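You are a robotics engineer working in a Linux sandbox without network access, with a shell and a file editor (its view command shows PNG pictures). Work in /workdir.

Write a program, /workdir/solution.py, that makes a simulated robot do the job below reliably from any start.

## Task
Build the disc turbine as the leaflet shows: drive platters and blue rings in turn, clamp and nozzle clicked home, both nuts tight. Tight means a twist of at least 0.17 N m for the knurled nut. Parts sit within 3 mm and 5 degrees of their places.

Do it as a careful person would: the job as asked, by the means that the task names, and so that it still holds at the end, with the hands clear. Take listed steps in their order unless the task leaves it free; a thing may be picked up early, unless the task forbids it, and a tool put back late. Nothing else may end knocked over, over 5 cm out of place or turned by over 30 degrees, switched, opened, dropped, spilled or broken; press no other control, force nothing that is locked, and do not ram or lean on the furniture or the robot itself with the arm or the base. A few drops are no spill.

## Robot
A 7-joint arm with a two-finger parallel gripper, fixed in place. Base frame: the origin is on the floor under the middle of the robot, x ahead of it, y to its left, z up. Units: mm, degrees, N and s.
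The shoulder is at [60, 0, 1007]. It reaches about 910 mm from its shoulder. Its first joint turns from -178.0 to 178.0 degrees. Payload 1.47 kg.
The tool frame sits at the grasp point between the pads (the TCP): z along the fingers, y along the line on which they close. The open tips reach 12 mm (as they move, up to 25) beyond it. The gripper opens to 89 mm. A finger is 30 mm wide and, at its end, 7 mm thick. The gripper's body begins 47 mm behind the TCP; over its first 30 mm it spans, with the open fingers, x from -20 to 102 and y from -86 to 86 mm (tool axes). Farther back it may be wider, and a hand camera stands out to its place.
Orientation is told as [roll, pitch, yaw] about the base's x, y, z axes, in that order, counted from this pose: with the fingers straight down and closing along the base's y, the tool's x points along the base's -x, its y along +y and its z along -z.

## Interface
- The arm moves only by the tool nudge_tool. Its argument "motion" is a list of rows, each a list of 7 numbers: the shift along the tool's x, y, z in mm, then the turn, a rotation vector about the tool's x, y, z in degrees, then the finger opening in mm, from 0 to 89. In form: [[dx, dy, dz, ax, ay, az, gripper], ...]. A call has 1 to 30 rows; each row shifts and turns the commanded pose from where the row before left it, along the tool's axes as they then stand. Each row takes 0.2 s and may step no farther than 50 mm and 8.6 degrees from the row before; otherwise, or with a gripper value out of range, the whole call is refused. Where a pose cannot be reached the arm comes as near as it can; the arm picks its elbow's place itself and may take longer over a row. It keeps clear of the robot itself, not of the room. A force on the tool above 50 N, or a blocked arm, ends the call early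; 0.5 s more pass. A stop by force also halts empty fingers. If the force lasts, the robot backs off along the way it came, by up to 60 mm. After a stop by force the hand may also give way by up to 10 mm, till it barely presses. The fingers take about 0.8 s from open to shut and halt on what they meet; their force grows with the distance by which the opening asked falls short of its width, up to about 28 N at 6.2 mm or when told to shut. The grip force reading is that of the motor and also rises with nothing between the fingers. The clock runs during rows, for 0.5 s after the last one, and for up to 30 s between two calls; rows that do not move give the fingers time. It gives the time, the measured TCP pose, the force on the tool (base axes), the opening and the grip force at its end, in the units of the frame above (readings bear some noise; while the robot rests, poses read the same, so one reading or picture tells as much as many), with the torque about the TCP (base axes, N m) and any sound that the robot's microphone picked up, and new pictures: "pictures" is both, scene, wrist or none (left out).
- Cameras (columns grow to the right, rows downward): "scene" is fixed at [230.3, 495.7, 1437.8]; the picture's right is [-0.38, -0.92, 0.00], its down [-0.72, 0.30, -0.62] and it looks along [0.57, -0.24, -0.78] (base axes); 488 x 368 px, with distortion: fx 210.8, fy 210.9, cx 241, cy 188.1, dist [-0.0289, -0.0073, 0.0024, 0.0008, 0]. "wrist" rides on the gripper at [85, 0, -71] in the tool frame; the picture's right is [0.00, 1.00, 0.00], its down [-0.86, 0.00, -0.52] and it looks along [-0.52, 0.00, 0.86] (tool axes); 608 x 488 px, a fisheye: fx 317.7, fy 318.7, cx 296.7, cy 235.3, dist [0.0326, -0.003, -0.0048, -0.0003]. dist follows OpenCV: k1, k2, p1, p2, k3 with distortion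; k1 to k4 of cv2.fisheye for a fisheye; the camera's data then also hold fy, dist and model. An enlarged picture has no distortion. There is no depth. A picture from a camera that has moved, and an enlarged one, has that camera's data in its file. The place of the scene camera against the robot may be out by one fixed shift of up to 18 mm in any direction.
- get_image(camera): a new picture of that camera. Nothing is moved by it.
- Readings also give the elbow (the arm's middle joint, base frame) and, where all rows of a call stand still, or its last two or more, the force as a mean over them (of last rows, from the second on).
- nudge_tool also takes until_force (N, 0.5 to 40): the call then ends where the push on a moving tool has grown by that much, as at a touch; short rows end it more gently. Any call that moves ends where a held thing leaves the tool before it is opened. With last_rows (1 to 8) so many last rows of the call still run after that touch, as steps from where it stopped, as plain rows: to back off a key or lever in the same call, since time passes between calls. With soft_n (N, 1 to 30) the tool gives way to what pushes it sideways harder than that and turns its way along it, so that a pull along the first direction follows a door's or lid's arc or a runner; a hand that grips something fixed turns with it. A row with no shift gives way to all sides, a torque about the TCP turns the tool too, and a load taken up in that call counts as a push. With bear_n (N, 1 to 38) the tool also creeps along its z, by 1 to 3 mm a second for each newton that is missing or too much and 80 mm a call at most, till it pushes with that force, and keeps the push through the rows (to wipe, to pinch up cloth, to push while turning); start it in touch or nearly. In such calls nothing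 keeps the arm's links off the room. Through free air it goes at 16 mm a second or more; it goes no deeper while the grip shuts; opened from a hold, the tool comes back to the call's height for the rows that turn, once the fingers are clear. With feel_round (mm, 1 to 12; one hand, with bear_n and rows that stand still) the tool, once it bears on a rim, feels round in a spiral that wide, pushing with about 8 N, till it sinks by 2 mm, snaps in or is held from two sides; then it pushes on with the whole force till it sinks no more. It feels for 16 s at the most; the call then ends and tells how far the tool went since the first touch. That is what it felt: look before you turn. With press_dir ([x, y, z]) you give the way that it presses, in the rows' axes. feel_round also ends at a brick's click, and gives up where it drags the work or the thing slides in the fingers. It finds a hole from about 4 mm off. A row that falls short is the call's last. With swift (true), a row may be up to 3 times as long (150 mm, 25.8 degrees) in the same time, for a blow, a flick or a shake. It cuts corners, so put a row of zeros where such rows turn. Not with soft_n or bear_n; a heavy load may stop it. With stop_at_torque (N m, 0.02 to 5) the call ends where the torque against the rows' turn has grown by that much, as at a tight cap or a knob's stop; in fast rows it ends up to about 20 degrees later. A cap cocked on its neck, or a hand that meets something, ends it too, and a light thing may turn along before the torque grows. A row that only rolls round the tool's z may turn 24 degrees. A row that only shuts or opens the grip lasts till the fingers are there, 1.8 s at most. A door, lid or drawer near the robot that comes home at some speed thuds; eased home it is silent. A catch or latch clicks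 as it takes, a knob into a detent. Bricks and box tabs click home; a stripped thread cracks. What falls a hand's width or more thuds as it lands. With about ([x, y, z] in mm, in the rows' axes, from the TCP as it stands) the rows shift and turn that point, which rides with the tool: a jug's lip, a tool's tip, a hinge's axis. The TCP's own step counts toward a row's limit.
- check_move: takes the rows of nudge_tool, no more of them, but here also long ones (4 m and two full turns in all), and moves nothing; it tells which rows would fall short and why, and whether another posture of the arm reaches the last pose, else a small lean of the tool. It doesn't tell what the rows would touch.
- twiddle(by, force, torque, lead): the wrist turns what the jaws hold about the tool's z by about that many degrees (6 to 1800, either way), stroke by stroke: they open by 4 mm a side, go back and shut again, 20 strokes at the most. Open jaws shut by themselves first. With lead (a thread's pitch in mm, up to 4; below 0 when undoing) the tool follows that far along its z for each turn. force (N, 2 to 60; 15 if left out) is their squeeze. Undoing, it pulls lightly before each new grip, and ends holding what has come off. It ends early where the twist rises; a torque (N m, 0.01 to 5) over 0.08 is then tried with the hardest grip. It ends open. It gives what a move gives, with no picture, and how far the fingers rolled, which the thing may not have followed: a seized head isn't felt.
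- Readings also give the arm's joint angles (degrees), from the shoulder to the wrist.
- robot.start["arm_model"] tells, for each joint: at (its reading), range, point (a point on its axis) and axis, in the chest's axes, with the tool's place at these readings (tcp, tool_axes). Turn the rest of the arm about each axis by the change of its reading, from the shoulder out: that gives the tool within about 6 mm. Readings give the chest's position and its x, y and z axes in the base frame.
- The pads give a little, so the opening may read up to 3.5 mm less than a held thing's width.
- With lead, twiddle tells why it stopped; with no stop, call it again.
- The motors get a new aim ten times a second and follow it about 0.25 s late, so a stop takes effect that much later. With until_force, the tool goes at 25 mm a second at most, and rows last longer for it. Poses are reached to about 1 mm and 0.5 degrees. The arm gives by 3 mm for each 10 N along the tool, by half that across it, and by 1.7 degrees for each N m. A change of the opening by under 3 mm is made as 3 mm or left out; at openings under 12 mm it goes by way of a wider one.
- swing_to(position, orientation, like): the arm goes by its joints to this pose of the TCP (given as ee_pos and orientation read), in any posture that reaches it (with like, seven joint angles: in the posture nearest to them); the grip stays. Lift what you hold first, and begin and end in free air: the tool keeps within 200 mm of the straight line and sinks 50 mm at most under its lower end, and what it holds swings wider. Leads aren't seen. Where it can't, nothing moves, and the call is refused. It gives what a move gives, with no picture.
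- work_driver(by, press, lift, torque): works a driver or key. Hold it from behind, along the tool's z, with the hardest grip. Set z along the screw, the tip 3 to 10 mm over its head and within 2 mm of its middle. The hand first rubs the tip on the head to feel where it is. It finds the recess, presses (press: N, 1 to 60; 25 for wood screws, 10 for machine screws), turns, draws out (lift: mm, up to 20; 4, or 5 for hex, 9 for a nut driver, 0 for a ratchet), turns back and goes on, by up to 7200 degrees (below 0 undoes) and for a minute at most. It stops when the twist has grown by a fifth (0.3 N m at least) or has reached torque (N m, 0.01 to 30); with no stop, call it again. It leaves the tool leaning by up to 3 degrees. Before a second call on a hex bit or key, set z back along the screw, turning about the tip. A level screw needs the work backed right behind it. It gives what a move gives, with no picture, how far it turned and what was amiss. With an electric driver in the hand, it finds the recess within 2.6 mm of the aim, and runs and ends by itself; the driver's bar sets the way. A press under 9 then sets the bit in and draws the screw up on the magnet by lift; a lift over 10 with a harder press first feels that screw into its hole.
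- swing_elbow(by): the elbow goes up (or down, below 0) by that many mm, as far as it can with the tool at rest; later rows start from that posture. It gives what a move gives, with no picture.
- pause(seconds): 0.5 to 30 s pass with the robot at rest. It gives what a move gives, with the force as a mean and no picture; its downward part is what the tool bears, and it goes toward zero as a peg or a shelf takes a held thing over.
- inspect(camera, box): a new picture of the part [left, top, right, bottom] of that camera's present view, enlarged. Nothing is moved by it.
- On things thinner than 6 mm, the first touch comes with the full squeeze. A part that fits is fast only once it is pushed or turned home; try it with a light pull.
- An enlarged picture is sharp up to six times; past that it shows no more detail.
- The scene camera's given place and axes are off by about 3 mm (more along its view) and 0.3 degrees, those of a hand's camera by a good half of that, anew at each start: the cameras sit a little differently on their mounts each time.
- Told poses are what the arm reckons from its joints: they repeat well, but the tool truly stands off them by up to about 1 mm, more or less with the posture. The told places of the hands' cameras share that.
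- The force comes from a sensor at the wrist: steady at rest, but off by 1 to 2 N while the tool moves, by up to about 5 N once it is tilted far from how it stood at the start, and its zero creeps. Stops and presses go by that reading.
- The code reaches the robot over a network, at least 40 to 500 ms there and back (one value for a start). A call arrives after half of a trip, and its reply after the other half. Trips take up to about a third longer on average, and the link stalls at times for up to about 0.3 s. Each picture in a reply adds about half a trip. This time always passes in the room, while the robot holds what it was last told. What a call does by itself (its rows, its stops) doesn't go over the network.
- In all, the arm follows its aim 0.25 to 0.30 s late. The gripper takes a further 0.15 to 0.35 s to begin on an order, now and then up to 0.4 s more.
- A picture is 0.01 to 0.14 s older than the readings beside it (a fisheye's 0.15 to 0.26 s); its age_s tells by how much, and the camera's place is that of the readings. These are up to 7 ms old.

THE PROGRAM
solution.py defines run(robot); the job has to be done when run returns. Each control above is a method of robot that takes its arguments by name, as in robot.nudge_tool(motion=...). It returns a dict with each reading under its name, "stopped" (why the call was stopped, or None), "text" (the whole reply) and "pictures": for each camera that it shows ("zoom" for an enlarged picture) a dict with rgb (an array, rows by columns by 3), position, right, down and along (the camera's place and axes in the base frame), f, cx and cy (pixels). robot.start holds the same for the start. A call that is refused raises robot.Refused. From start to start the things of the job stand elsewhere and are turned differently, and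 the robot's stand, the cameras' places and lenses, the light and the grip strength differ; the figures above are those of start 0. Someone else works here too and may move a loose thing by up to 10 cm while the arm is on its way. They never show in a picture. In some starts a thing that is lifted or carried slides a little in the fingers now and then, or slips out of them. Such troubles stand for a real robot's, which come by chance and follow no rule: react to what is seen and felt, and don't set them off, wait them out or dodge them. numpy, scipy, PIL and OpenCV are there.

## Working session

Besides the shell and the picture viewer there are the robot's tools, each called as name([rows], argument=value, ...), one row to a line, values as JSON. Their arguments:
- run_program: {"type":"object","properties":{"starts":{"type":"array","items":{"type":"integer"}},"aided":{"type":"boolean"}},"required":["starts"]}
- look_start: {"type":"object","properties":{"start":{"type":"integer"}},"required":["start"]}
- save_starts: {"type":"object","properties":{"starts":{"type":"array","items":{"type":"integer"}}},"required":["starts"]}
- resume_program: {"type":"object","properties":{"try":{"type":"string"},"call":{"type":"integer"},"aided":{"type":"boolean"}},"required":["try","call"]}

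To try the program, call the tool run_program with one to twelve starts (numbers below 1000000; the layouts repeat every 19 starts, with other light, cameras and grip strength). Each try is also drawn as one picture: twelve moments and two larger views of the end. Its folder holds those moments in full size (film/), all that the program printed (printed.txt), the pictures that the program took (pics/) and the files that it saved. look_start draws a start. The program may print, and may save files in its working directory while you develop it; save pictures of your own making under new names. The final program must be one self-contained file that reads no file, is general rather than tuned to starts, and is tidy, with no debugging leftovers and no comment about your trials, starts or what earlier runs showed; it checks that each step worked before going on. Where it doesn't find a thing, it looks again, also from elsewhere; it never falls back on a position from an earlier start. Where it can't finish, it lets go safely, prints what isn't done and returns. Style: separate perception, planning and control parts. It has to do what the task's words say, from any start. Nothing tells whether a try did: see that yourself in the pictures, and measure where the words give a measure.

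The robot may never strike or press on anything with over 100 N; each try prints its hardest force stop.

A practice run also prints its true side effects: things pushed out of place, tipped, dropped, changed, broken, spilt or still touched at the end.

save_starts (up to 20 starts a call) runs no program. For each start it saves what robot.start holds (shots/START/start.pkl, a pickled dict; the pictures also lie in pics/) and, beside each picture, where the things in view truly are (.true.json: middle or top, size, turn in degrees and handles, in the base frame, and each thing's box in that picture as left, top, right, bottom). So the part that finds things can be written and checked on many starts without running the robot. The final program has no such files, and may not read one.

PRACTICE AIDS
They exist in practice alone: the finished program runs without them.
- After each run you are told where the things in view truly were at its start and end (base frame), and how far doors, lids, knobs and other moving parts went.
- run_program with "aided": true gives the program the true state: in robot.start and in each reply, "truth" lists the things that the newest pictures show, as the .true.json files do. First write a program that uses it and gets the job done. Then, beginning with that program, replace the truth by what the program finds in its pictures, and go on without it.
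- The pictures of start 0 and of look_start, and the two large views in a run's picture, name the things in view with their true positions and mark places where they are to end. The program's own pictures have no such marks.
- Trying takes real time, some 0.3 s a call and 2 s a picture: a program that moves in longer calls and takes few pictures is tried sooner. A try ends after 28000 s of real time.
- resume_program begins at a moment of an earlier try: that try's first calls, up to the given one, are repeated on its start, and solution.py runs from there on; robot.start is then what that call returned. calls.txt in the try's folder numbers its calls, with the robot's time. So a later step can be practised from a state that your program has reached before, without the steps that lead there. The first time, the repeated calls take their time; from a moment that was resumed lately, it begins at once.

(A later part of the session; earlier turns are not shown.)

run_program(starts=[304,305,306,307,308,309,310,311])

```text
start 304: the program ran to its end; ended at 1462 s after 534 calls; force stops 0; side effects: none; picture: runs/026_start304/film.png
truly, at the start (base frame, mm): turbine base middle [422.0, 277.0, 779.0], turned 137.0 degrees; rotor hub middle [302.0, 236.0, 759.0], turned 17.0 degrees; drive platter middle [211.0, 396.0, 762.0], turned -42.0 degrees; spacer ring middle [472.0, 88.0, 760.0], turned -43.0 degrees; drive platter middle [308.0, 366.0, 762.0], turned -42.0 degrees; spacer ring middle [511.0, 131.0, 760.0], turned -43.0 degrees; drive platter middle [269.0, 459.0, 762.0], turned -42.0 degrees; spacer ring middle [550.0, 173.0, 760.0], turned -43.0 degrees; drive platter middle [366.0, 429.0, 762.0], turned -42.0 degrees; spacer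 ring middle [590.0, 216.0, 760.0], turned -43.0 degrees; drive platter middle [327.0, 523.0, 762.0], turned -42.0 degrees; turbine casing middle [564.0, 10.0, 762.0], turned 130.0 degrees; turbine cover middle [693.0, 190.0, 751.0], turned -138.0 degrees; platter clamp middle [160.0, 325.0, 745.0], turned 163.0 degrees; air nozzle middle [613.0, 315.0, 756.0], turned 18.0 degrees; knurled nut middle [415.0, 157.0, 750.0], turned 125.0 degrees
truly, at the end (base frame, mm): turbine base middle [422.0, 277.0, 779.0], turned 137.0 degrees; turbine casing middle [429.0, 284.0, 777.0], turned 137.0 degrees; turbine cover middle [422.0, 277.0, 811.0], turned 137.0 degrees; air nozzle middle [457.0, 314.0, 807.0], turned 78.0 degrees; knurled nut middle [342.0, 210.0, 750.0], turned -16.0 degrees; knurled nut middle [515.0, 344.0, 750.0], turned -49.0 degrees; thumb nut middle [820.0, -244.0, 747.0], turned -45.0 degrees; pack cover middle [726.0, 5.0, 744.0], turned 45.0 degrees; charge board middle [773.0, -41.0, 745.0], turned 45.0 degrees; cell spacer middle [815.0, -83.0, 753.0], turned 45.0 degrees
.9] o=[0.2, 0.0, -97.4] F=[-0.6, -0.2, -0.7] T=[0.03, -0.07, -0.01] w=88.7 g=0.1 J=[-29, 3, -3, 126, 0, 52, -115] mean force: [-0.59, -0.24, -0.63]
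#533 r2 inspect
   stray nut near [ 698. -404.  761.] score 0.00 mid [ 698.   -404.    771.94] tilt 0 7s
Giving up: the nut was not found. Not done: nut 1, nut 2.
#534 r7 nudge_tool {'motion': 4} t=1461.7 p=[448.1, -246.2, 939.3] o=[0.2, 0.0, -97.4] F=[-0.9, 0.1, -0.5] T=[-0.01, -0.12, -0.01] w=88.7 g=0.0 J=[-29, 0, -3, 122, 0, 58, -115] 
                                                                                                                                                                                                                                                                                                                                                                                                                                                                                                                                                                                                                                                                                                                                                                                                                                                                                                                                                                                                                                                                                                                                                                                                                                                                                                                                                                                                                                                                                                                                                                                                                                                                                                                                                                                                                                                                                                                                                                                                                                                                       real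 2113 calls 535

start 305: the program ran to its end; ended at 834 s after 353 calls; force stops 0; side effects: none; picture: runs/026_start305/film.png
truly, at the start (base frame, mm): turbine base middle [586.0, 367.0, 779.0], turned 49.0 degrees; rotor hub middle [234.0, 397.0, 759.0], turned -80.0 degrees; drive platter middle [291.0, 490.0, 762.0], turned -45.0 degrees; spacer ring middle [518.0, 137.0, 760.0], turned -43.0 degrees; drive platter middle [386.0, 455.0, 762.0], turned -45.0 degrees; spacer ring middle [558.0, 180.0, 760.0], turned -43.0 degrees; drive platter middle [351.0, 551.0, 762.0], turned -45.0 degrees; spacer ring middle [598.0, 222.0, 760.0], turned -43.0 degrees; drive platter middle [447.0, 516.0, 762.0], turned -45.0 degrees; spacer ring middle [638.0, 264.0, 760.0], turned -43.0 degrees; drive platter middle [412.0, 612.0, 762.0], turned -45.0 degrees; turbine casing middle [635.0, 63.0, 762.0], turned -149.0 degrees; turbine cover middle [794.0, 195.0, 751.0], turned 38.0 degrees; platter clamp middle [412.0, 244.0, 745.0], turned 79.0 degrees; air nozzle middle [459.0, 292.0, 756.0], turned -71.0 degrees; knurled nut middle [508.0, 235.0, 750.0], turned 133.0 degrees
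truly, at the end (base frame, mm): turbine base middle [585.0, 367.0, 779.0], turned 48.0 degrees; drive platter middle [586.0, 367.0, 764.0], turned -47.0 degrees; drive platter middle [586.0, 367.0, 769.0], turned -52.0 degrees; drive platter middle [586.0, 367.0, 775.0], turned -67.0 degrees; drive platter middle [586.0, 367.0, 780.0], turned -56.0 degrees; turbine casing middle [579.0, 374.0, 777.0], turned -132.0 degrees; turbine cover middle [586.0, 367.0, 811.0], turned 48.0 degrees; platter clamp middle [586.0, 367.0, 793.0], turned 77.0 degrees; air nozzle middle [548.0, 401.0, 807.0], turned -72.0 degrees; knurled nut middle [551.0, 328.0, 816.0], turned 96.0 degrees; knurled nut middle [620.0, 406.0, 816.0], turned 110.0 degrees; leaflet middle [690.0, 632.0, 873.0], turned -38.0 degrees; ring holder middle [594.0, 217.0, 751.0], turned -43.0 degrees; platter holder middle [384.0, 518.0, 753.0], turned -45.0 degrees; pack cover middle [797.0, 76.0, 744.0], turned 45.0 degrees
 0.1, -58.9] F=[0.2, 0.3, -0.6] T=[-0.06, 0.06, -0.01] w=35.3 g=0.1 J=[28, 53, 15, 54, -12, 74, -80] mean force: [0.06, 0.22, -0.46]
#352 r2 inspect
     fit nut score 0.75 at [619.64 405.64 806.28] yaw 48.3 tilt 1.0 change [-0.38  0.08 -6.26  0.35  0.96 -0.  ]
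   error [-0.55  0.14  0.75] 1.0
The turbine is built.
#353 r1 nudge_tool {'motion': 5} t=834.1 p=[619.9, 405.0, 940.1] o=[0.3, 0.1, -58.9] F=[-0.3, 0.2, -0.2] T=[-0.05, 0.0, 0.0] w=35.3 g=0.2 J=[30, 54, 15, 42, -12, 85, -81] 
                                                                                                                                                                                                                                                                                                                                                                                                                                                                                                                                                                                                                                                                                                                                                                                                                                                                                                                                                                                                                                                                                                                                                                                                                                                                                                                                                                                                                                                                                                                                                                                                                                                                                                                                                                                                                                                                                                                                                                                                                                                                       real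 1795 calls 354

start 306: the program ran to its end; ended at 945 s after 338 calls; force stops 0; side effects: none; picture: runs/026_start306/film.png
truly, at the start (base frame, mm): turbine base middle [465.0, 284.0, 779.0], turned -53.0 degrees; rotor hub middle [234.0, 310.0, 759.0], turned -70.0 degrees; drive platter middle [278.0, 440.0, 762.0], turned -44.0 degrees; spacer ring middle [499.0, 119.0, 760.0], turned -45.0 degrees; drive platter middle [374.0, 407.0, 762.0], turned -44.0 degrees; spacer ring middle [540.0, 161.0, 760.0], turned -45.0 degrees; drive platter middle [338.0, 502.0, 762.0], turned -44.0 degrees; spacer ring middle [581.0, 202.0, 760.0], turned -45.0 degrees; drive platter middle [434.0, 469.0, 762.0], turned -44.0 degrees; spacer ring middle [622.0, 243.0, 760.0], turned -45.0 degrees; drive platter middle [398.0, 564.0, 762.0], turned -44.0 degrees; turbine casing middle [606.0, 40.0, 762.0], turned 144.0 degrees; turbine cover middle [740.0, 227.0, 751.0], turned 53.0 degrees; platter clamp middle [424.0, 168.0, 745.0], turned 143.0 degrees; air nozzle middle [340.0, 283.0, 756.0], turned -135.0 degrees; knurled nut middle [557.0, 405.0, 750.0], turned -108.0 degrees
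truly, at the end (base frame, mm): turbine base middle [465.0, 284.0, 779.0], turned -52.0 degrees; drive platter middle [465.0, 285.0, 764.0], turned -62.0 degrees; drive platter middle [466.0, 285.0, 769.0], turned -47.0 degrees; drive platter middle [466.0, 285.0, 775.0], turned -47.0 degrees; drive platter middle [466.0, 285.0, 780.0], turned -57.0 degrees; drive platter middle [466.0, 285.0, 786.0], turned -82.0 degrees; turbine casing middle [473.0, 291.0, 777.0], turned 128.0 degrees; turbine cover middle [466.0, 285.0, 811.0], turned 127.0 degrees; platter clamp middle [465.0, 284.0, 793.0], turned 150.0 degrees; air nozzle middle [506.0, 317.0, 807.0], turned -112.0 degrees; knurled nut middle [497.0, 243.0, 816.0], turned -144.0 degrees; knurled nut middle [434.0, 326.0, 816.0], turned -148.0 degrees; platter holder middle [371.0, 470.0, 753.0], turned -44.0 degrees; ring holder middle [576.0, 197.0, 751.0], turned -45.0 degrees; leaflet middle [706.0, 543.0, 873.0], turned -41.0 degrees
-16.4] F=[0.0, 1.1, -0.6] T=[-0.19, 0.04, -0.01] w=34.7 g=0.1 J=[6, 13, 37, 119, -12, 51, -114] mean force: [-0.14, 0.98, -0.53]
#337 r2 inspect
     fit nut score 0.72 at [433.6  325.88 806.11] yaw 127.3 tilt 0.4 change [-0.79  0.1  -6.72  0.2   0.39 -0.  ]
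   error [-0.86  0.14  0.28] 0.4
The turbine is built.
#338 r2 nudge_tool {'motion': 5} t=944.4 p=[433.8, 325.8, 940.2] o=[-0.2, -1.1, -16.4] F=[-0.2, 1.1, -0.7] T=[-0.18, 0.0, -0.01] w=34.7 g=0.2 J=[5, 8, 38, 114, -7, 60, -118] 
                                                                                                                                                                                                                                                                                                                                                                                                                                                                                                                                                                                                                                                                                                                                                                                                                                                                                                                                                                                                                                                                                                                                                                                                                                                                                                                                                                                                                                                                                                                                                                                                                                                                                                                                                                                                                                                                                                                                                                                                                                                                       real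 2012 calls 339

start 307: the program ran to its end; ended at 834 s after 349 calls; force stops 0; side effects: none; picture: runs/026_start307/film.png
truly, at the start (base frame, mm): turbine base middle [500.0, 368.0, 779.0], turned -45.0 degrees; rotor hub middle [132.0, 406.0, 759.0], turned -44.0 degrees; drive platter middle [194.0, 454.0, 762.0], turned -45.0 degrees; spacer ring middle [468.0, 136.0, 760.0], turned -43.0 degrees; drive platter middle [289.0, 420.0, 762.0], turned -45.0 degrees; spacer ring middle [507.0, 179.0, 760.0], turned -43.0 degrees; drive platter middle [255.0, 515.0, 762.0], turned -45.0 degrees; spacer ring middle [547.0, 221.0, 760.0], turned -43.0 degrees; drive platter middle [350.0, 481.0, 762.0], turned -45.0 degrees; spacer ring middle [587.0, 264.0, 760.0], turned -43.0 degrees; drive platter middle [315.0, 576.0, 762.0], turned -45.0 degrees; turbine casing middle [588.0, 85.0, 762.0], turned -122.0 degrees; turbine cover middle [715.0, 185.0, 751.0], turned 32.0 degrees; platter clamp middle [338.0, 305.0, 745.0], turned -27.0 degrees; air nozzle middle [678.0, 316.0, 756.0], turned 104.0 degrees; knurled nut middle [507.0, 529.0, 750.0], turned -112.0 degrees
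truly, at the end (base frame, mm): turbine base middle [499.0, 367.0, 779.0], turned -45.0 degrees; drive platter middle [499.0, 368.0, 764.0], turned -91.0 degrees; drive platter middle [499.0, 368.0, 769.0], turned -42.0 degrees; drive platter middle [499.0, 368.0, 775.0], turned -114.0 degrees; drive platter middle [499.0, 368.0, 780.0], turned -71.0 degrees; drive platter middle [499.0, 368.0, 786.0], turned -71.0 degrees; turbine casing middle [492.0, 361.0, 777.0], turned -45.0 degrees; turbine cover middle [499.0, 368.0, 811.0], turned 135.0 degrees; air nozzle middle [462.0, 331.0, 807.0], turned 75.0 degrees; knurled nut middle [463.0, 404.0, 816.0], turned -140.0 degrees; knurled nut middle [536.0, 330.0, 816.0], turned 175.0 degrees; platter holder middle [287.0, 483.0, 753.0], turned -45.0 degrees; ring holder middle [543.0, 217.0, 751.0], turned -43.0 degrees; leaflet middle [679.0, 575.0, 873.0], turned -44.0 degrees
.6] F=[-0.6, 0.1, -0.5] T=[0.02, -0.13, -0.02] w=35.2 g=0.0 J=[25, 26, 24, 100, -14, 57, -86] mean force: [-0.56, 0.01, -0.37]
#348 r2 inspect
     fit nut score 0.71 at [461.42 404.81 806.37] yaw 134.4 tilt 0.9 change [-0.5   0.49 -6.67  0.33  0.84  0.  ]
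   error [-0.65  0.55  0.33] 0.9
The turbine is built.
#349 r1 nudge_tool {'motion': 5} t=834.3 p=[461.7, 404.7, 939.7] o=[0.4, -1.4, -39.5] F=[-0.2, -0.1, -0.4] T=[0.04, -0.07, -0.02] w=35.2 g=0.0 J=[24, 22, 26, 95, -12, 65, -87] 
                                                                                                                                                                                                                                                                                                                                                                                                                                                                                                                                                                                                                                                                                                                                                                                                                                                                                                                                                                                                                                                                                                                                                                                                                                                                                                                                                                                                                                                                                                                                                                                                                                                                                                                                                                                                                                                                                                                                                                                                                                                                       real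 1978 calls 350

start 308: the program ran to its end; ended at 936 s after 388 calls; force stops 0; side effects: none; picture: runs/026_start308/film.png
truly, at the start (base frame, mm): turbine base middle [524.0, 336.0, 779.0], turned -55.0 degrees; rotor hub middle [383.0, 229.0, 759.0], turned 50.0 degrees; drive platter middle [229.0, 416.0, 762.0], turned -47.0 degrees; spacer ring middle [522.0, 126.0, 760.0], turned -42.0 degrees; drive platter middle [323.0, 378.0, 762.0], turned -47.0 degrees; spacer ring middle [561.0, 169.0, 760.0], turned -42.0 degrees; drive platter middle [292.0, 475.0, 762.0], turned -47.0 degrees; spacer ring middle [600.0, 212.0, 760.0], turned -42.0 degrees; drive platter middle [386.0, 437.0, 762.0], turned -47.0 degrees; spacer ring middle [639.0, 255.0, 760.0], turned -42.0 degrees; drive platter middle [354.0, 534.0, 762.0], turned -47.0 degrees; turbine casing middle [590.0, 48.0, 762.0], turned -122.0 degrees; turbine cover middle [700.0, 140.0, 751.0], turned -53.0 degrees; platter clamp middle [454.0, 572.0, 745.0], turned -104.0 degrees; air nozzle middle [480.0, 190.0, 756.0], turned 159.0 degrees; knurled nut middle [444.0, 245.0, 750.0], turned -19.0 degrees
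truly, at the end (base frame, mm): turbine base middle [524.0, 336.0, 779.0], turned -55.0 degrees; drive platter middle [525.0, 336.0, 764.0], turned -142.0 degrees; drive platter middle [525.0, 335.0, 769.0], turned -52.0 degrees; drive platter middle [525.0, 336.0, 775.0], turned -102.0 degrees; drive platter middle [525.0, 335.0, 780.0], turned -72.0 degrees; drive platter middle [525.0, 336.0, 786.0], turned -71.0 degrees; turbine casing middle [517.0, 331.0, 777.0], turned -55.0 degrees; turbine cover middle [525.0, 336.0, 811.0], turned -55.0 degrees; platter clamp middle [525.0, 335.0, 793.0], turned -129.0 degrees; air nozzle middle [483.0, 307.0, 808.0], turned 125.0 degrees; knurled nut middle [495.0, 378.0, 816.0], turned -18.0 degrees; knurled nut middle [554.0, 293.0, 816.0], turned -53.0 degrees; platter holder middle [323.0, 441.0, 753.0], turned -47.0 degrees; ring holder middle [596.0, 208.0, 751.0], turned -42.0 degrees; leaflet middle [769.0, 511.0, 873.0], turned -40.0 degrees
-0.3, -36.6] F=[-0.4, 1.1, -0.1] T=[-0.17, 0.0, 0.0] w=34.7 g=0.1 J=[29, 26, 15, 98, -8, 57, -97] mean force: [-0.46, 1.12, -0.17]
#387 r2 inspect
     fit nut score 0.79 at [493.51 379.82 806.11] yaw 124.9 tilt 0.7 change [-0.81  0.4  -6.13  0.46  0.49  0.  ]
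   error [-0.9   0.48  0.87] 0.7
The turbine is built.
#388 r1 nudge_tool {'motion': 5} t=936.2 p=[493.7, 379.0, 940.9] o=[-0.2, -0.3, -36.6] F=[-0.5, 1.3, 0.1] T=[-0.2, -0.02, 0.0] w=34.7 g=0.0 J=[28, 22, 16, 93, -7, 66, -98] 
                                                                                                                                                                                                                                                                                                                                                                                                                                                                                                                                                                                                                                                                                                                                                                                                                                                                                                                                                                                                                                                                                                                                                                                                                                                                                                                                                                                                                                                                                                                                                                                                                                                                                                                                                                                                                                                                                                                                                                                                                                                                       real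 2112 calls 389

start 309: the program ran to its end; ended at 876 s after 343 calls; force stops 0; side effects: none; picture: runs/026_start309/film.png
truly, at the start (base frame, mm): turbine base middle [467.0, 249.0, 779.0], turned -45.0 degrees; rotor hub middle [413.0, 137.0, 759.0], turned 133.0 degrees; drive platter middle [216.0, 338.0, 762.0], turned -47.0 degrees; spacer ring middle [499.0, 49.0, 760.0], turned -45.0 degrees; drive platter middle [310.0, 300.0, 762.0], turned -47.0 degrees; spacer ring middle [540.0, 90.0, 760.0], turned -45.0 degrees; drive platter middle [279.0, 397.0, 762.0], turned -47.0 degrees; spacer ring middle [581.0, 131.0, 760.0], turned -45.0 degrees; drive platter middle [373.0, 358.0, 762.0], turned -47.0 degrees; spacer ring middle [622.0, 172.0, 760.0], turned -45.0 degrees; drive platter middle [342.0, 455.0, 762.0], turned -47.0 degrees; turbine casing middle [607.0, 27.0, 762.0], turned 47.0 degrees; turbine cover middle [802.0, 177.0, 751.0], turned 77.0 degrees; platter clamp middle [555.0, -75.0, 745.0], turned -45.0 degrees; air nozzle middle [564.0, 368.0, 756.0], turned 81.0 degrees; knurled nut middle [407.0, 565.0, 750.0], turned -46.0 degrees
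truly, at the end (base frame, mm): turbine base middle [467.0, 250.0, 779.0], turned -45.0 degrees; drive platter middle [468.0, 249.0, 764.0], turned -153.0 degrees; drive platter middle [468.0, 249.0, 769.0], turned -44.0 degrees; drive platter middle [467.0, 249.0, 775.0], turned -44.0 degrees; drive platter middle [467.0, 249.0, 780.0], turned -42.0 degrees; drive platter middle [467.0, 250.0, 786.0], turned -72.0 degrees; turbine casing middle [473.0, 256.0, 777.0], turned 135.0 degrees; turbine cover middle [467.0, 250.0, 811.0], turned 134.0 degrees; platter clamp middle [467.0, 249.0, 793.0], turned -10.0 degrees; air nozzle middle [503.0, 285.0, 807.0], turned 134.0 degrees; knurled nut middle [430.0, 286.0, 816.0], turned -93.0 degrees; knurled nut middle [504.0, 213.0, 816.0], turned 52.0 degrees; platter holder middle [310.0, 363.0, 753.0], turned -47.0 degrees; ring holder middle [576.0, 127.0, 751.0], turned -45.0 degrees; leaflet middle [684.0, 514.0, 873.0], turned -51.0 degrees
4, 0.1, -51.0] F=[0.1, -0.2, -0.1] T=[0.04, 0.02, 0.01] w=34.7 g=0.0 J=[12, 7, 26, 124, -4, 50, -89] mean force: [0.09, -0.28, -0.02]
#342 r2 inspect
     fit nut score 0.79 at [429.55 286.91 806.39] yaw 134.7 tilt 0.7 change [-0.82  0.35 -6.15  0.6   0.3  -0.  ]
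   error [-0.88  0.46  0.85] 0.7
The turbine is built.
#343 r2 nudge_tool {'motion': 5} t=876.1 p=[432.1, 285.6, 939.5] o=[-0.3, 0.1, -51.0] F=[0.1, -0.2, 0.1] T=[0.04, 0.0, 0.0] w=34.7 g=0.1 J=[11, 2, 26, 120, -1, 59, -91] 
                                                                                                                                                                                                                                                                                                                                                                                                                                                                                                                                                                                                                                                                                                                                                                                                                                                                                                                                                                                                                                                                                                                                                                                                                                                                                                                                                                                                                                                                                                                                                                                                                                                                                                                                                                                                                                                                                                                                                                                                                                                                       real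 1923 calls 344

start 310: the program ran to its end; ended at 930 s after 333 calls; force stops 0; side effects: none; picture: runs/026_start310/film.png
truly, at the start (base frame, mm): turbine base middle [408.0, 395.0, 779.0], turned -50.0 degrees; rotor hub middle [358.0, 297.0, 759.0], turned 142.0 degrees; drive platter middle [132.0, 477.0, 762.0], turned -45.0 degrees; spacer ring middle [361.0, 121.0, 760.0], turned -47.0 degrees; drive platter middle [227.0, 442.0, 762.0], turned -45.0 degrees; spacer ring middle [403.0, 161.0, 760.0], turned -47.0 degrees; drive platter middle [193.0, 537.0, 762.0], turned -45.0 degrees; spacer ring middle [445.0, 201.0, 760.0], turned -47.0 degrees; drive platter middle [288.0, 502.0, 762.0], turned -45.0 degrees; spacer ring middle [487.0, 241.0, 760.0], turned -47.0 degrees; drive platter middle [254.0, 598.0, 762.0], turned -45.0 degrees; turbine casing middle [500.0, 109.0, 762.0], turned -138.0 degrees; turbine cover middle [659.0, 244.0, 751.0], turned -19.0 degrees; platter clamp middle [484.0, 460.0, 745.0], turned 19.0 degrees; air nozzle middle [431.0, 544.0, 756.0], turned 8.0 degrees; knurled nut middle [419.0, 692.0, 750.0], turned -76.0 degrees
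truly, at the end (base frame, mm): turbine base middle [408.0, 395.0, 779.0], turned -50.0 degrees; drive platter middle [408.0, 396.0, 769.0], turned -95.0 degrees; drive platter middle [408.0, 395.0, 764.0], turned -60.0 degrees; drive platter middle [409.0, 395.0, 780.0], turned -96.0 degrees; drive platter middle [408.0, 396.0, 775.0], turned -66.0 degrees; drive platter middle [409.0, 395.0, 786.0], turned -61.0 degrees; turbine casing middle [401.0, 389.0, 777.0], turned -50.0 degrees; turbine cover middle [408.0, 395.0, 811.0], turned -50.0 degrees; platter clamp middle [408.0, 395.0, 793.0], turned 19.0 degrees; air nozzle middle [369.0, 363.0, 807.0], turned -50.0 degrees; knurled nut middle [375.0, 435.0, 816.0], turned -126.0 degrees; platter holder middle [225.0, 505.0, 753.0], turned -45.0 degrees; leaflet middle [631.0, 547.0, 873.0], turned -44.0 degrees; ring holder middle [441.0, 197.0, 751.0], turned -47.0 degrees
.0, -24.5] F=[0.1, 0.1, 0.3] T=[-0.02, 0.04, 0.01] w=34.8 g=0.0 J=[23, 21, 35, 108, -15, 55, -91] mean force: [-0.05, 0.06, 0.33]
#332 r2 inspect
     fit nut score 0.74 at [374.4  434.41 806.49] yaw 129.9 tilt 0.3 change [-0.82 -0.09 -7.05 -0.08  0.25  0.  ]
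   error [-0.86 -0.11 -0.05] 0.3
The turbine is built.
#333 r1 nudge_tool {'motion': 5} t=929.7 p=[373.5, 436.3, 940.2] o=[-0.1, 0.0, -24.5] F=[-0.1, -0.1, 0.2] T=[0.0, 0.02, 0.01] w=34.8 g=0.0 J=[22, 17, 37, 104, -12, 63, -93] 
                                                                                                                                                                                                                                                                                                                                                                                                                                                                                                                                                                                                                                                                                                                                                                                                                                                                                                                                                                                                                                                                                                                                                                                                                                                                                                                                                                                                                                                                                                                                                                                                                                                                                                                                                                                                                                                                                                                                                                                                                                                                       real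 2004 calls 334

start 311: the program ran to its end; ended at 904 s after 350 calls; force stops 0; side effects: none; picture: runs/026_start311/film.png
truly, at the start (base frame, mm): turbine base middle [465.0, 347.0, 779.0], turned -26.0 degrees; rotor hub middle [350.0, 591.0, 759.0], turned 170.0 degrees; drive platter middle [164.0, 392.0, 762.0], turned -41.0 degrees; spacer ring middle [428.0, 119.0, 760.0], turned -45.0 degrees; drive platter middle [261.0, 364.0, 762.0], turned -41.0 degrees; spacer ring middle [469.0, 161.0, 760.0], turned -45.0 degrees; drive platter middle [220.0, 457.0, 762.0], turned -41.0 degrees; spacer ring middle [510.0, 202.0, 760.0], turned -45.0 degrees; drive platter middle [318.0, 428.0, 762.0], turned -41.0 degrees; spacer ring middle [551.0, 243.0, 760.0], turned -45.0 degrees; drive platter middle [277.0, 521.0, 762.0], turned -41.0 degrees; turbine casing middle [513.0, 25.0, 762.0], turned -52.0 degrees; turbine cover middle [631.0, 141.0, 751.0], turned 136.0 degrees; platter clamp middle [386.0, 204.0, 745.0], turned -165.0 degrees; air nozzle middle [586.0, 81.0, 756.0], turned 122.0 degrees; knurled nut middle [273.0, 260.0, 750.0], turned 53.0 degrees
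truly, at the end (base frame, mm): turbine base middle [464.0, 347.0, 779.0], turned -26.0 degrees; drive platter middle [465.0, 347.0, 764.0], turned -137.0 degrees; drive platter middle [465.0, 347.0, 769.0], turned -16.0 degrees; drive platter middle [464.0, 347.0, 775.0], turned -104.0 degrees; drive platter middle [465.0, 347.0, 780.0], turned -58.0 degrees; drive platter middle [465.0, 346.0, 786.0], turned -67.0 degrees; turbine casing middle [461.0, 339.0, 777.0], turned -26.0 degrees; turbine cover middle [464.0, 347.0, 811.0], turned 153.0 degrees; platter clamp middle [465.0, 347.0, 793.0], turned -160.0 degrees; air nozzle middle [442.0, 302.0, 808.0], turned 153.0 degrees; knurled nut middle [511.0, 324.0, 816.0], turned 15.0 degrees; knurled nut middle [418.0, 370.0, 816.0], turned 32.0 degrees; platter holder middle [255.0, 426.0, 753.0], turned -41.0 degrees; ring holder middle [506.0, 197.0, 751.0], turned -45.0 degrees; leaflet middle [626.0, 531.0, 873.0], turned -44.0 degrees
.1, -47.2] F=[-0.5, -0.1, 0.1] T=[0.02, -0.06, 0.0] w=35.3 g=0.1 J=[34, 14, 12, 114, -4, 52, -84] mean force: [-0.56, 0.02, 0.29]
#349 r2 inspect
     fit nut score 0.77 at [417.52 370.77 806.47] yaw 153.9 tilt 0.8 change [-0.7   0.12 -5.97  0.74  0.12  0.  ]
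   error [-0.73  0.26  1.03] 0.8
The turbine is built.
#350 r2 nudge_tool {'motion': 5} t=903.5 p=[417.7, 369.8, 940.4] o=[0.0, 0.1, -47.2] F=[-0.4, -0.1, 0.2] T=[0.02, -0.06, 0.01] w=35.3 g=0.1 J=[34, 10, 13, 109, -2, 61, -85] 
                                                                                                                                                                                                                                                                                                                                                                                                                                                                                                                                                                                                                                                                                                                                                                                                                                                                                                                                                                                                                                                                                                                                                                                                                                                                                                                                                                                                                                                                                                                                                                                                                                                                                                                                                                                                                                                                                                                                                                                                                                                                       real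 1976 calls 351
```

```bash
cd /workdir && grep -E "stock|^[a-z]+( [0-9])?: |stray" runs/026_start304/printed.txt | sed -E 's/ mid.*//' | cut -c1-420 | head -30; grep stock runs/025_start57/printed.txt; python3 dev/audit.py 026; cat src/e_map.py
```

```text
   stock bas[423, 277]0.69 cas[556, 4]0.39 cov[693, 190]0.67 pla[327, 522]0.81 pla[269, 459]0.73 pla[367, 429]0.72 pla[212, 395]0.49 pla[309, 365]0.42 rin[511, 131]0.66 rin[471, 89]0.59 rin[550, 173]0.56 rin[589, 216]0.52 cla[161, 325]0.71 hub[303, 236]0.51 nut[515, 343]0.66 nut[415, 157]0.51 noz[613, 315]0.34
cover: stopped in row 9: the held thing left the tool; the commanded pose is now the measured one
   stray cover near [693. 190. 855.] score 0.68
nut 1: it is no longer where it was seen
   stray nut near [416. 157. 755.] score 0.00
   stray nut near [344. 214. 755.] score 0.39
   stray nut near [472. 300. 744.] score 0.00
   stray nut near [346. 234. 784.] score 0.00
   stray nut near [442. 322. 784.] score 0.00
   stray nut near [308. 526. 761.] score 0.38
   stray nut near [ 812. -240.  755.] score 0.26
   stray nut near [ 697. -110.  755.] score 0.00
   stray nut near [172. 750. 784.] score 0.00
   stray nut near [ 866. -202.  784.] score 0.00
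   stray nut near [230. 692. 784.] score 0.00
   stray nut near [210. 764. 744.] score 0.00
   stray nut near [272. 622. 784.] score 0.00
   stray nut near [172. 704. 784.] score 0.25
   stray nut near [192. 684. 784.] score 0.00
   stray nut near [124. 758. 784.] score 0.00
   stray nut near [218. 812. 744.] score 0.00
   stray nut near [238. 794. 744.] score 0.00
   stray nut near [182. 732. 761.] score 0.00
   stray nut near [274. 702. 744.] score 0.00
   stray nut near [210. 720. 761.] score 0.00
   stray nut near [250. 730. 744.] score 0.00
   stray nut near [210. 788. 761.] score 0.00
   stray nut near [ 138. -668.  761.] score 0.00
   stray nut near [196. 804. 744.] score 0.00
   stray nut near [194. 784. 761.] score 0.00
   stock bas[421, 277]0.70 cas[555, 5]0.39 cov[691, 192]0.66 pla[325, 523]0.82 pla[210, 395]0.76 pla[268, 459]0.74 pla[364, 429]0.69 pla[307, 365]0.69 rin[509, 132]0.66 rin[548, 175]0.61 rin[470, 89]0.60 rin[588, 217]0.50 cla[159, 324]0.78 hub[301, 235]0.53 nut[513, 345]0.64 nut[414, 157]0.60 noz[610, 316]0.33
hub tries {1: 8} pick -2.2..0.5 first -0.6..2.1 xy 0.14..0.6 z -0.36..0.36 tilt 0..0.4 | min s1 0.72 s2 0.71 held 0.63 base 0.71 seat 0.75 []
platter tries {1: 31, 2: 8, 7: 1} pick -1.2..1.6 first -0.4..25 xy 0.11..1.2 z -0.26..0.78 tilt 0..0.6 | min s1 0.77 s2 0.73 held 0.67 base 0.62 seat 0.77 []
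ring tries {1: 29, 2: 3} pick -1.2..0.8 first -0.7..22 xy 0.022..1.2 z -0.66..0.57 tilt 0.1..0.6 | min s1 0.83 s2 0.80 held 0.73 base 0.57 seat 0.83 []
clamp tries {2: 8} pick -1..0.5 first 0.9..1.5 xy 0.37..0.6 z 1.4..2 tilt 0.1..0.4 | min s1 0.89 s2 0.89 held 0.74 base 0.58 seat 0.91 []
casing tries {1: 8} pick -0.4..1.4 first -0.8..0.2 xy 0.62..0.95 z -0.78..-0.36 tilt 0..0.2 | min s1 0.41 s2 0.36 held 0.32 base 0.62 seat 0.41 []
nozzle tries {1: 7} pick -1.5..0.8 first 5.3..7.2 xy 0.071..1 z -0.66..0.92 tilt 0.4..1.6 | min s1 0.61 s2 0.63 held 0.53 base 0.45 seat 0.58 ['309 stopped in row 8: the held thi']
cover tries {1: 6} pick -1.5..0 first -0.6..-0 xy 0.092..0.82 z -0.75..-0.08 tilt 0..0.3 | min s1 0.67 s2 0.67 held 0.61 base 0.43 seat 0.63 ['304 stopped in row 9: the held thi', '308 it is no longer where it was s']
nut tries {4: 2, 2: 4, 7: 1, 1: 5, 5: 2} pick -1.1..1.2 first 5.5..13 xy 0.47..1.9 z -0.64..7.5 tilt 0.4..1.4 | min s1 0.69 s2 0.69 held 0.64 base 0.51 seat 0.70 ['304 it is no longer where it was s']
def body_colour(view):
    """The colour of the gripper's white body, which fills the foot of a whole wrist picture."""
    patch = view.rgb[-len(view.rgb) // 12:].reshape(-1, 3).astype(float)
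    return np.median(patch[patch[:, 1] >= np.median(patch[:, 1])], 0)


def white_of(views):
    colours = np.array([body_colour(view) for view in views])
    return np.median(colours / colours[:, 1:2], 0)


def ramp(values, zero, one):
    return np.clip((values - zero) / (one - zero), 0, 1)


def colour_layer(view, colour, white):
    """From 0 to 1 for each pixel: how well it matches the named colour."""
    red, green, blue = cv2.split(np.log(view.rgb.astype(np.float32) / white.astype(np.float32) + 4))
    if colour == "red":
        return ramp(red - green, 0.3, 0.6) * ramp(green - blue, 0.5, 0.3)
    if colour == "blue":
        return ramp(blue - red, 0.1, 0.45)
    if colour == "brass":
        return ramp(green - blue - 0.5 * (red - green), 0.17, 0.38) * ramp(red - green, 0.5, 0.35)
    if colour == "grey":
        return ramp(red - blue, 0.2, -0.02)
    shade = np.float32(np.log(body_colour(view)[1] + 4)) - green
    if colour == "shade":
        return shade
    if colour == "dark":
        return ramp(shade, 0.1, 0.7) * ramp(np.abs(red - blue), 0.45, 0.25)
    if colour == "steel":
        return np.maximum(ramp(red - blue, 0.14, 0.02), ramp(shade, 0.1, 0.5) * ramp(red - blue, 0.4, 0.25))
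    warmth = cv2.blur(red - blue, (3, 3))
    if colour == "wood":
        return ramp(warmth, 0.04, 0.14) * ramp(shade, 1.1, 0.8)
    return ramp(warmth, 0.04, 0.09) * ramp(warmth, 0.3, 0.24) * ramp(shade, 0.8, 0.5)


def alike(kind, other):
    return kind.colour == other.colour or {kind.colour, other.colour} <= {"grey", "steel", "dark"}


class TopView:
    """Colour maps of level planes, put together from whole wrist pictures."""
    CELL, COARSE = 2.0, 4
    CORNER, SIZE = np.array([-240.0, -960.0]), (1280, 1920)  # covers the reach of the arm

    def __init__(self, views, white=None):
        self.views, self.white, self.layers = views, white_of(views) if white is None else white, {}
        size = np.array(self.SIZE) / (self.CELL * self.COARSE)
        nodes = np.stack(np.meshgrid(np.arange(size[0]), np.arange(size[1])), -1)
        self.nodes = self.CORNER + self.CELL * (self.COARSE * (nodes + 0.5) - 0.5)

    def layer(self, colour, height):
        """The map of one colour, as if everything lay at that height."""
        key = colour, round(height)
        if key not in self.layers:
            points = np.dstack([self.nodes, np.full(self.nodes.shape[:2], height)])
            total = weights = 0.0
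            for view in self.views:
                steepness = np.maximum(unit(view.eye - points)[..., 2] - 0.45, 0) ** 2
                maps = cv2.resize(np.dstack([view.project(points), steepness]).astype(np.float32), None,
                                  fx=self.COARSE, fy=self.COARSE)
                pixels = np.ascontiguousarray(maps[..., :2])
                weight = maps[..., 2] * cv2.remap(view.open_area, pixels, None, cv2.INTER_LINEAR)
                image = cv2.blur(colour_layer(view, colour, self.white), (3, 3))
                total = total + weight * cv2.remap(image, pixels, None, cv2.INTER_LINEAR)
                weights = weights + weight
            self.layers[key] = total / (weights + 1e-5)
        return self.layers[key]

    def read(self, layer, points):
        cells = np.rint((np.asarray(points)[..., :2] - self.CORNER) / self.CELL).astype(int)
        cells = np.clip(cells, 0, np.array(layer.shape[::-1]) - 1)
        return layer[cells[..., 1], cells[..., 0]]

    def annulus(self, inner, outer):
        """A filter that gives the mean between two radii."""
        radius = np.hypot(*np.meshgrid(around(outer, self.CELL), around(outer, self.CELL)))
        inside = ((radius >= inner) & (radius <= outer)).astype(np.float32)
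        return inside / inside.sum()

    def mean(self, layer, inner, outer):
        return cv2.filter2D(layer, -1, self.annulus(inner, outer))

    def blank(self, layer, point, radius):
        cell = np.rint((point[:2] - self.CORNER) / self.CELL).astype(int)
        cv2.circle(layer, cell.tolist(), int(radius / self.CELL), 0, -1)

    def peaks(self, merit, height, apart, least, most):
        """Yields the highest points of a map with their values."""
        for _ in range(most):
            _, best, _, cell = cv2.minMaxLoc(merit)
            if best < least:
                return
            point = np.array([*(self.CORNER + self.CELL * np.array(cell)), height])
            yield point, best
            self.blank(merit, point, apart)

    def spots(self, kind, height, most):
        """Middles of the rings or discs that stand out from their ground most like the kind's face."""
        inner, outer = kind.face_radii
        ground = self.layer(kind.ground, height)
        contrast = (2 * self.layer(kind.colour, height) - ground) / 3
        if kind.ground == "bench":  # wider patches, such as the floor beyond the bench's edge, do not count
            contrast = cv2.morphologyEx(contrast, cv2.MORPH_TOPHAT, np.uint8(self.annulus(0, outer + 14) > 0))
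        merit = self.mean(contrast, inner, outer) - self.mean(contrast, outer + 4, outer + 13)
        merit *= ramp(self.mean(ground, outer + 4, outer + 13), 0.1, 0.4)
        return self.peaks(merit, height, outer + 8, 0.2, most)

    def changes(self, kind, height, earlier, known):
        """Places that have changed since an earlier top view and now have the kind's colour."""
        colour, outer = self.layer(kind.colour, height), kind.face_radii[1]
        changed = np.maximum(ramp(np.abs(self.layer("shade", height) - earlier.layer("shade", height)), 0.1, 0.3),
                             ramp(colour - earlier.layer(kind.colour, height), 0.1, 0.5))
        evidence = changed * (0.15 + colour)
        for thing in known:
            self.blank(evidence, thing.face, thing.kind.face_radii[1] * alike(thing.kind, kind))
        return self.peaks(self.mean(evidence, 0, outer), height, outer + 15, 0.15, 4)

    def views_of(self, point, most=3):
        """The views that show a point best."""
        def quality(view):
            pixel = view.project(point)
            if not view.shows(pixel, 12):
                return 0.0
            return view.open_area[int(pixel[1]), int(pixel[0])] / np.linalg.norm(view.eye - point)

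        ranked = sorted(self.views, key=quality, reverse=True)[:most]
        return [view for view in ranked if quality(view) > 0.7 * quality(ranked[0])]


class BenchMap:
    """Where the bench is bare, and where large foreign things such as leaflets stand behind the kit."""

    def __init__(self, top, height, known, shoulder):
        self.top, self.height = top, height
        self.bare = top.layer("bench", height)
        self.clearing = cv2.distanceTransform(np.uint8(cv2.blur(self.bare, (7, 7)) > 0.55), cv2.DIST_L2, 3) * top.CELL
        foreign = cv2.morphologyEx(np.uint8(cv2.blur(self.bare, (5, 5)) < 0.8), cv2.MORPH_CLOSE, np.ones((5, 5)))
        top.blank(foreign, shoulder, 530)
        for thing in known:
            top.blank(foreign, thing.pose[:3, 3], thing.kind.shape.radius + (50 if thing.kind is PLATTER else 8))
        foreign = cv2.morphologyEx(foreign, cv2.MORPH_OPEN, np.uint8(top.annulus(0, 45) > 0))
        self.depth = cv2.distanceTransform(foreign, cv2.DIST_L2, 3) * top.CELL

    def clutter(self, points):
        return 1.0 - self.top.read(self.bare, points)

    def elbow_room(self, points):
        """How far the bare bench stretches round each point."""
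        return self.top.read(self.clearing, points)

    def overhang(self, points):
        """How far each point reaches over a large foreign thing."""
        return self.top.read(self.depth, points)


LEAST_LEAD, SURE_LEAD = 0.17, 0.3  # scores in whole pictures: worth a closer look, and beyond doubt


def occupies(thing, point):
    """Whether a point lies over the face by which a thing was spotted."""
    return np.linalg.norm((thing.face - point)[:2]) < thing.kind.face_radii[1] + 6


def blockers_near(point, things):
    return [(thing.kind.shape, thing.pose) for thing in things if np.linalg.norm(thing.pose[:2, 3] - point[:2]) < 150]


def find_things(top, kind, bench, known=()):
    """Candidates for a kind of part that stand clear of the known things, the likeliest first."""
    yaws = np.arange(0, max(kind.period, 1), 20 if kind is NOZZLE else 12)
    shifts, turns = (around(3, 1.5), around(4, 2)) if len(yaws) > 3 else (around(6, 1), 0)
    changes, found = grid_of(shifts, shifts, 0, 0, 0, turns), []
    for point, merit in top.spots(kind, bench + kind.rest + kind.face[2], kind.count + (15 if kind.large else 35)):
        views = top.views_of(point)
        if views and not any(occupies(thing, point) for thing in known):
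            guesses = [make_pose(point, turn((0, 0, yaw))) @ make_pose(np.negative(kind.face)) for yaw in yaws]
            matcher = Matcher(views, kind.shape, blockers_near(point, known), kind.face)
            pose, score = matcher.best_fit(guesses, changes, ON_BENCH, tries=2)
            pose = upright(*pose[:2, 3], bench + kind.rest, yaw_of(pose))
            found.append(Thing(kind, pose, score * min(merit / 0.6, 1.0)))
    distinct = []
    for thing in sorted(found, key=lambda thing: -thing.score):
        if not any(occupies(other, thing.face) for other in distinct):
            distinct.append(thing)
    return distinct


def likely_places(top, earlier, kind, bench, known):
    """Where to look for a missing part: at things that look like it, and where the bench has changed."""
    points = [thing.waist for thing in find_things(top, kind, bench, known)[:3] if thing.score > LEAST_LEAD]
    changes = [change for height in (5, 22, 45) for change in top.changes(kind, bench + height, earlier, known)]
    points[1:1] = [point for point, _ in sorted(changes, key=lambda change: -change[1])]
    return [point for index, point in enumerate(points)
            if all(np.linalg.norm((point - other) * LEVEL) > 18 for other in points[:index])]
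```

```bash
cd /workdir && ls && wc -l src/* && cat src/i_scout.py
```

```text
dev
pics
runs
shots
solution.py
src
start0
tab.py
   124 src/a_head.py
   165 src/b_solids.py
   136 src/c_parts.py
   170 src/d_view.py
   155 src/e_fit.py
   200 src/e_map.py
   121 src/f_eyes.py
   392 src/g_plan.py
   135 src/h_arm.py
   129 src/i_scout.py
   318 src/j_task.py
  2045 total
ARCS = ((490, 90), (530, 270), (380, 60), (420, 300))  # from which to look over the bench: radius and hand's side
FARTHEST = 840.0  # from the shoulder; the hand cannot take what lies beyond


class Scout:
    """Moves the camera about to learn what stands where."""

    def __init__(self, arm, eyes, planner):
        self.arm, self.eyes, self.planner = arm, eyes, planner
        self.space, self.layout = planner.space, planner.layout
        self.first_top = None

    def lookouts(self, radius, side):
        azimuths = sorted(range(-60, 101, 20), reverse=self.space.polar(self.arm.pose)[0] > 20)
        return [self.space.pose_at(azimuth, radius, TRAVEL_HEIGHT + 70, side, 10) for azimuth in azimuths]

    def sweep(self, radius, side):
        """Whole pictures from an arc over the bench."""
        self.arm.opening, views = WIDEST_OPENING, []
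        for lookout in self.lookouts(radius, side):
            with suppress(Setback):
                self.arm.travel(lookout)
            views.append(self.eyes.whole())
        return views

    def survey(self):
        """Finds the turbine's base, calibrates the camera on it, and finds the parts."""
        self.arm.swing_to(raised(self.lookouts(*ARCS[0])[0], 30))
        for arc in ARCS:
            views = self.sweep(*arc)
            for base in find_things(TopView(views), BASE, BENCH_HEIGHT)[:3]:
                with suppress(Setback):
                    self.calibrate(base)
                    return self.take_stock(TopView([view.corrected(self.eyes.mount_error) for view in views]))
                self.arm.rise()
        raise Defeat("the turbine's base was not found")

    def take_stock(self, top):
        """Enters the waiting parts and the free bench into the layout."""
        layout, self.first_top = self.layout, top
        for kind in KINDS[1:]:
            found = find_things(top, kind, layout.bench, layout.things())[:kind.count]
            layout.loose += [thing for thing in found if thing.score > LEAST_LEAD]
            if kind.rest and found and found[0].score > SURE_LEAD:
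                layout.holders.append(holder_points([thing for thing in found if thing.score > SURE_LEAD]))
        layout.homes = np.array([thing.pose[:3, 3] for thing in layout.things() if thing.score > SURE_LEAD])
        layout.bench_map = BenchMap(top, layout.bench, layout.things(), self.space.shoulder)

    def calibrate(self, base):
        """Measures the base from four sides and by touch; this also tells how the camera sits on its mount."""
        self.arm.unwind(base.pose, 0)
        (azimuth, radius), views, sightings = self.space.polar(base.pose), [], []
        self.arm.opening = WIDEST_OPENING
        for side in (45, 115, 245, 315):
            self.arm.travel(self.space.pose_at(azimuth, np.clip(radius - 20, 280, 625), TRAVEL_HEIGHT, side))
            views.append(self.eyes.enlarged(base.points))
            sightings.append(self.eyes.measure(base, [], 12.0, views[-1], depth=14.0))
            if not sightings[-1].seen:
                raise Setback("this is not the base")
        _, base = calibrate_camera(views, sightings, BENCH_HEIGHT)
        if not base.seen:
            raise Setback("the views of the base disagree")
        self.layout.bench = self.feel_bench(base.pose)
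        self.eyes.mount_error, self.layout.base = calibrate_camera(views, sightings, self.layout.bench)

    def feel_bench(self, base_pose):
        """The height of the bench, from a touch on the base's plate."""
        spot = min((self.space.polar(base_pose @ upright(0, y, 0)) for y in (-37, 37)), key=lambda polar: polar[1])
        self.arm.opening = 14.0
        height = PLATE_TOP + tip_reach(self.arm.opening)
        touch = self.space.pose_at(*spot, BENCH_HEIGHT + height, 300)
        self.arm.travel(over(touch))
        if not self.arm.probe((raised(touch, 12), 4.9), (raised(touch, -10), 1.0), force=3.0):
            raise Setback("the base was not felt")
        bench = self.arm.pose[2, 3] - height
        self.arm.rise()
        return bench

    def track_base(self, held):
        """Measures the base anew past a held part; tells whether it still stands about where it stood."""
        base = self.layout.base
        view, others = self.eyes.enlarged(base.points), [*self.layout.things()[1:], held]
        near, wide = (self.eyes.measure(base, others, span, view) for span in (0, 5))
        fresh = wide if wide.score > near.score + 0.15 else near
        if not fresh.seen:
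            fresh = self.eyes.measure(self.eyes.measure_pushed(base), [held], 9.0)
        if fresh.seen:
            self.layout.base = Thing(BASE, upright(*fresh.pose[:2, 3], self.layout.bench, yaw_of(fresh.pose)), 1.0)
        return flat_distance(base.pose, self.layout.base.pose) < 6

    def examine(self, kind, point, span):
        """Looks from two sides for a part that lies in any way near a point."""
        heights, reach = self.layout.bench + np.array([0, 85]), span + kind.shape.radius
        corners = grid_of((-reach, reach), (-reach, reach), heights)[:, :3] + point * LEVEL
        self.arm.opening, views = WIDEST_OPENING, []
        self.arm.unwind(make_pose(point))
        for tool in self.planner.viewpoints(point)[::1 if self.arm.side < 180 else -1]:
            with suppress(Setback):
                self.arm.travel(tool)
            views.append(self.eyes.enlarged(corners, 0))
        return find_stray(views, kind, point, span, heights, self.layout.things())

    def leads(self, kind, last_place):
        """Yields places where a part may be, the likeliest first, and how far off each may be."""
        if last_place is not None:
            yield last_place, 55.0 if kind.large else 35.0
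        span, visited = 55.0 if kind is CASING else 22.0, []
        for arc in ARCS:
            top = TopView(self.sweep(*arc), self.first_top.white)
            self.arm.unwind(self.layout.base.pose, 0)
            known = [thing for thing in self.layout.things() if thing.score > SURE_LEAD or thing.kind is kind]
            points = likely_places(top, self.first_top, kind, self.layout.bench, known)
            if last_place is not None:
                points.sort(key=lambda point: np.linalg.norm((point - last_place) * LEVEL) > 160)
            for place in map(make_pose, points):
                fresh = all(flat_distance(place, other) > span / 2 for other in visited)
                if fresh and self.space.polar(place)[1] < FARTHEST:
                    visited.append(place)
                    yield place[:3, 3], span

    def search(self, kind, last_place):
        """Finds a part that is not where it should be."""
        for point, span in self.leads(kind, last_place):
            thing = self.examine(kind, point, span)
            if thing.seen:
                return thing
        raise Defeat(f"the {kind.name} was not found")
```

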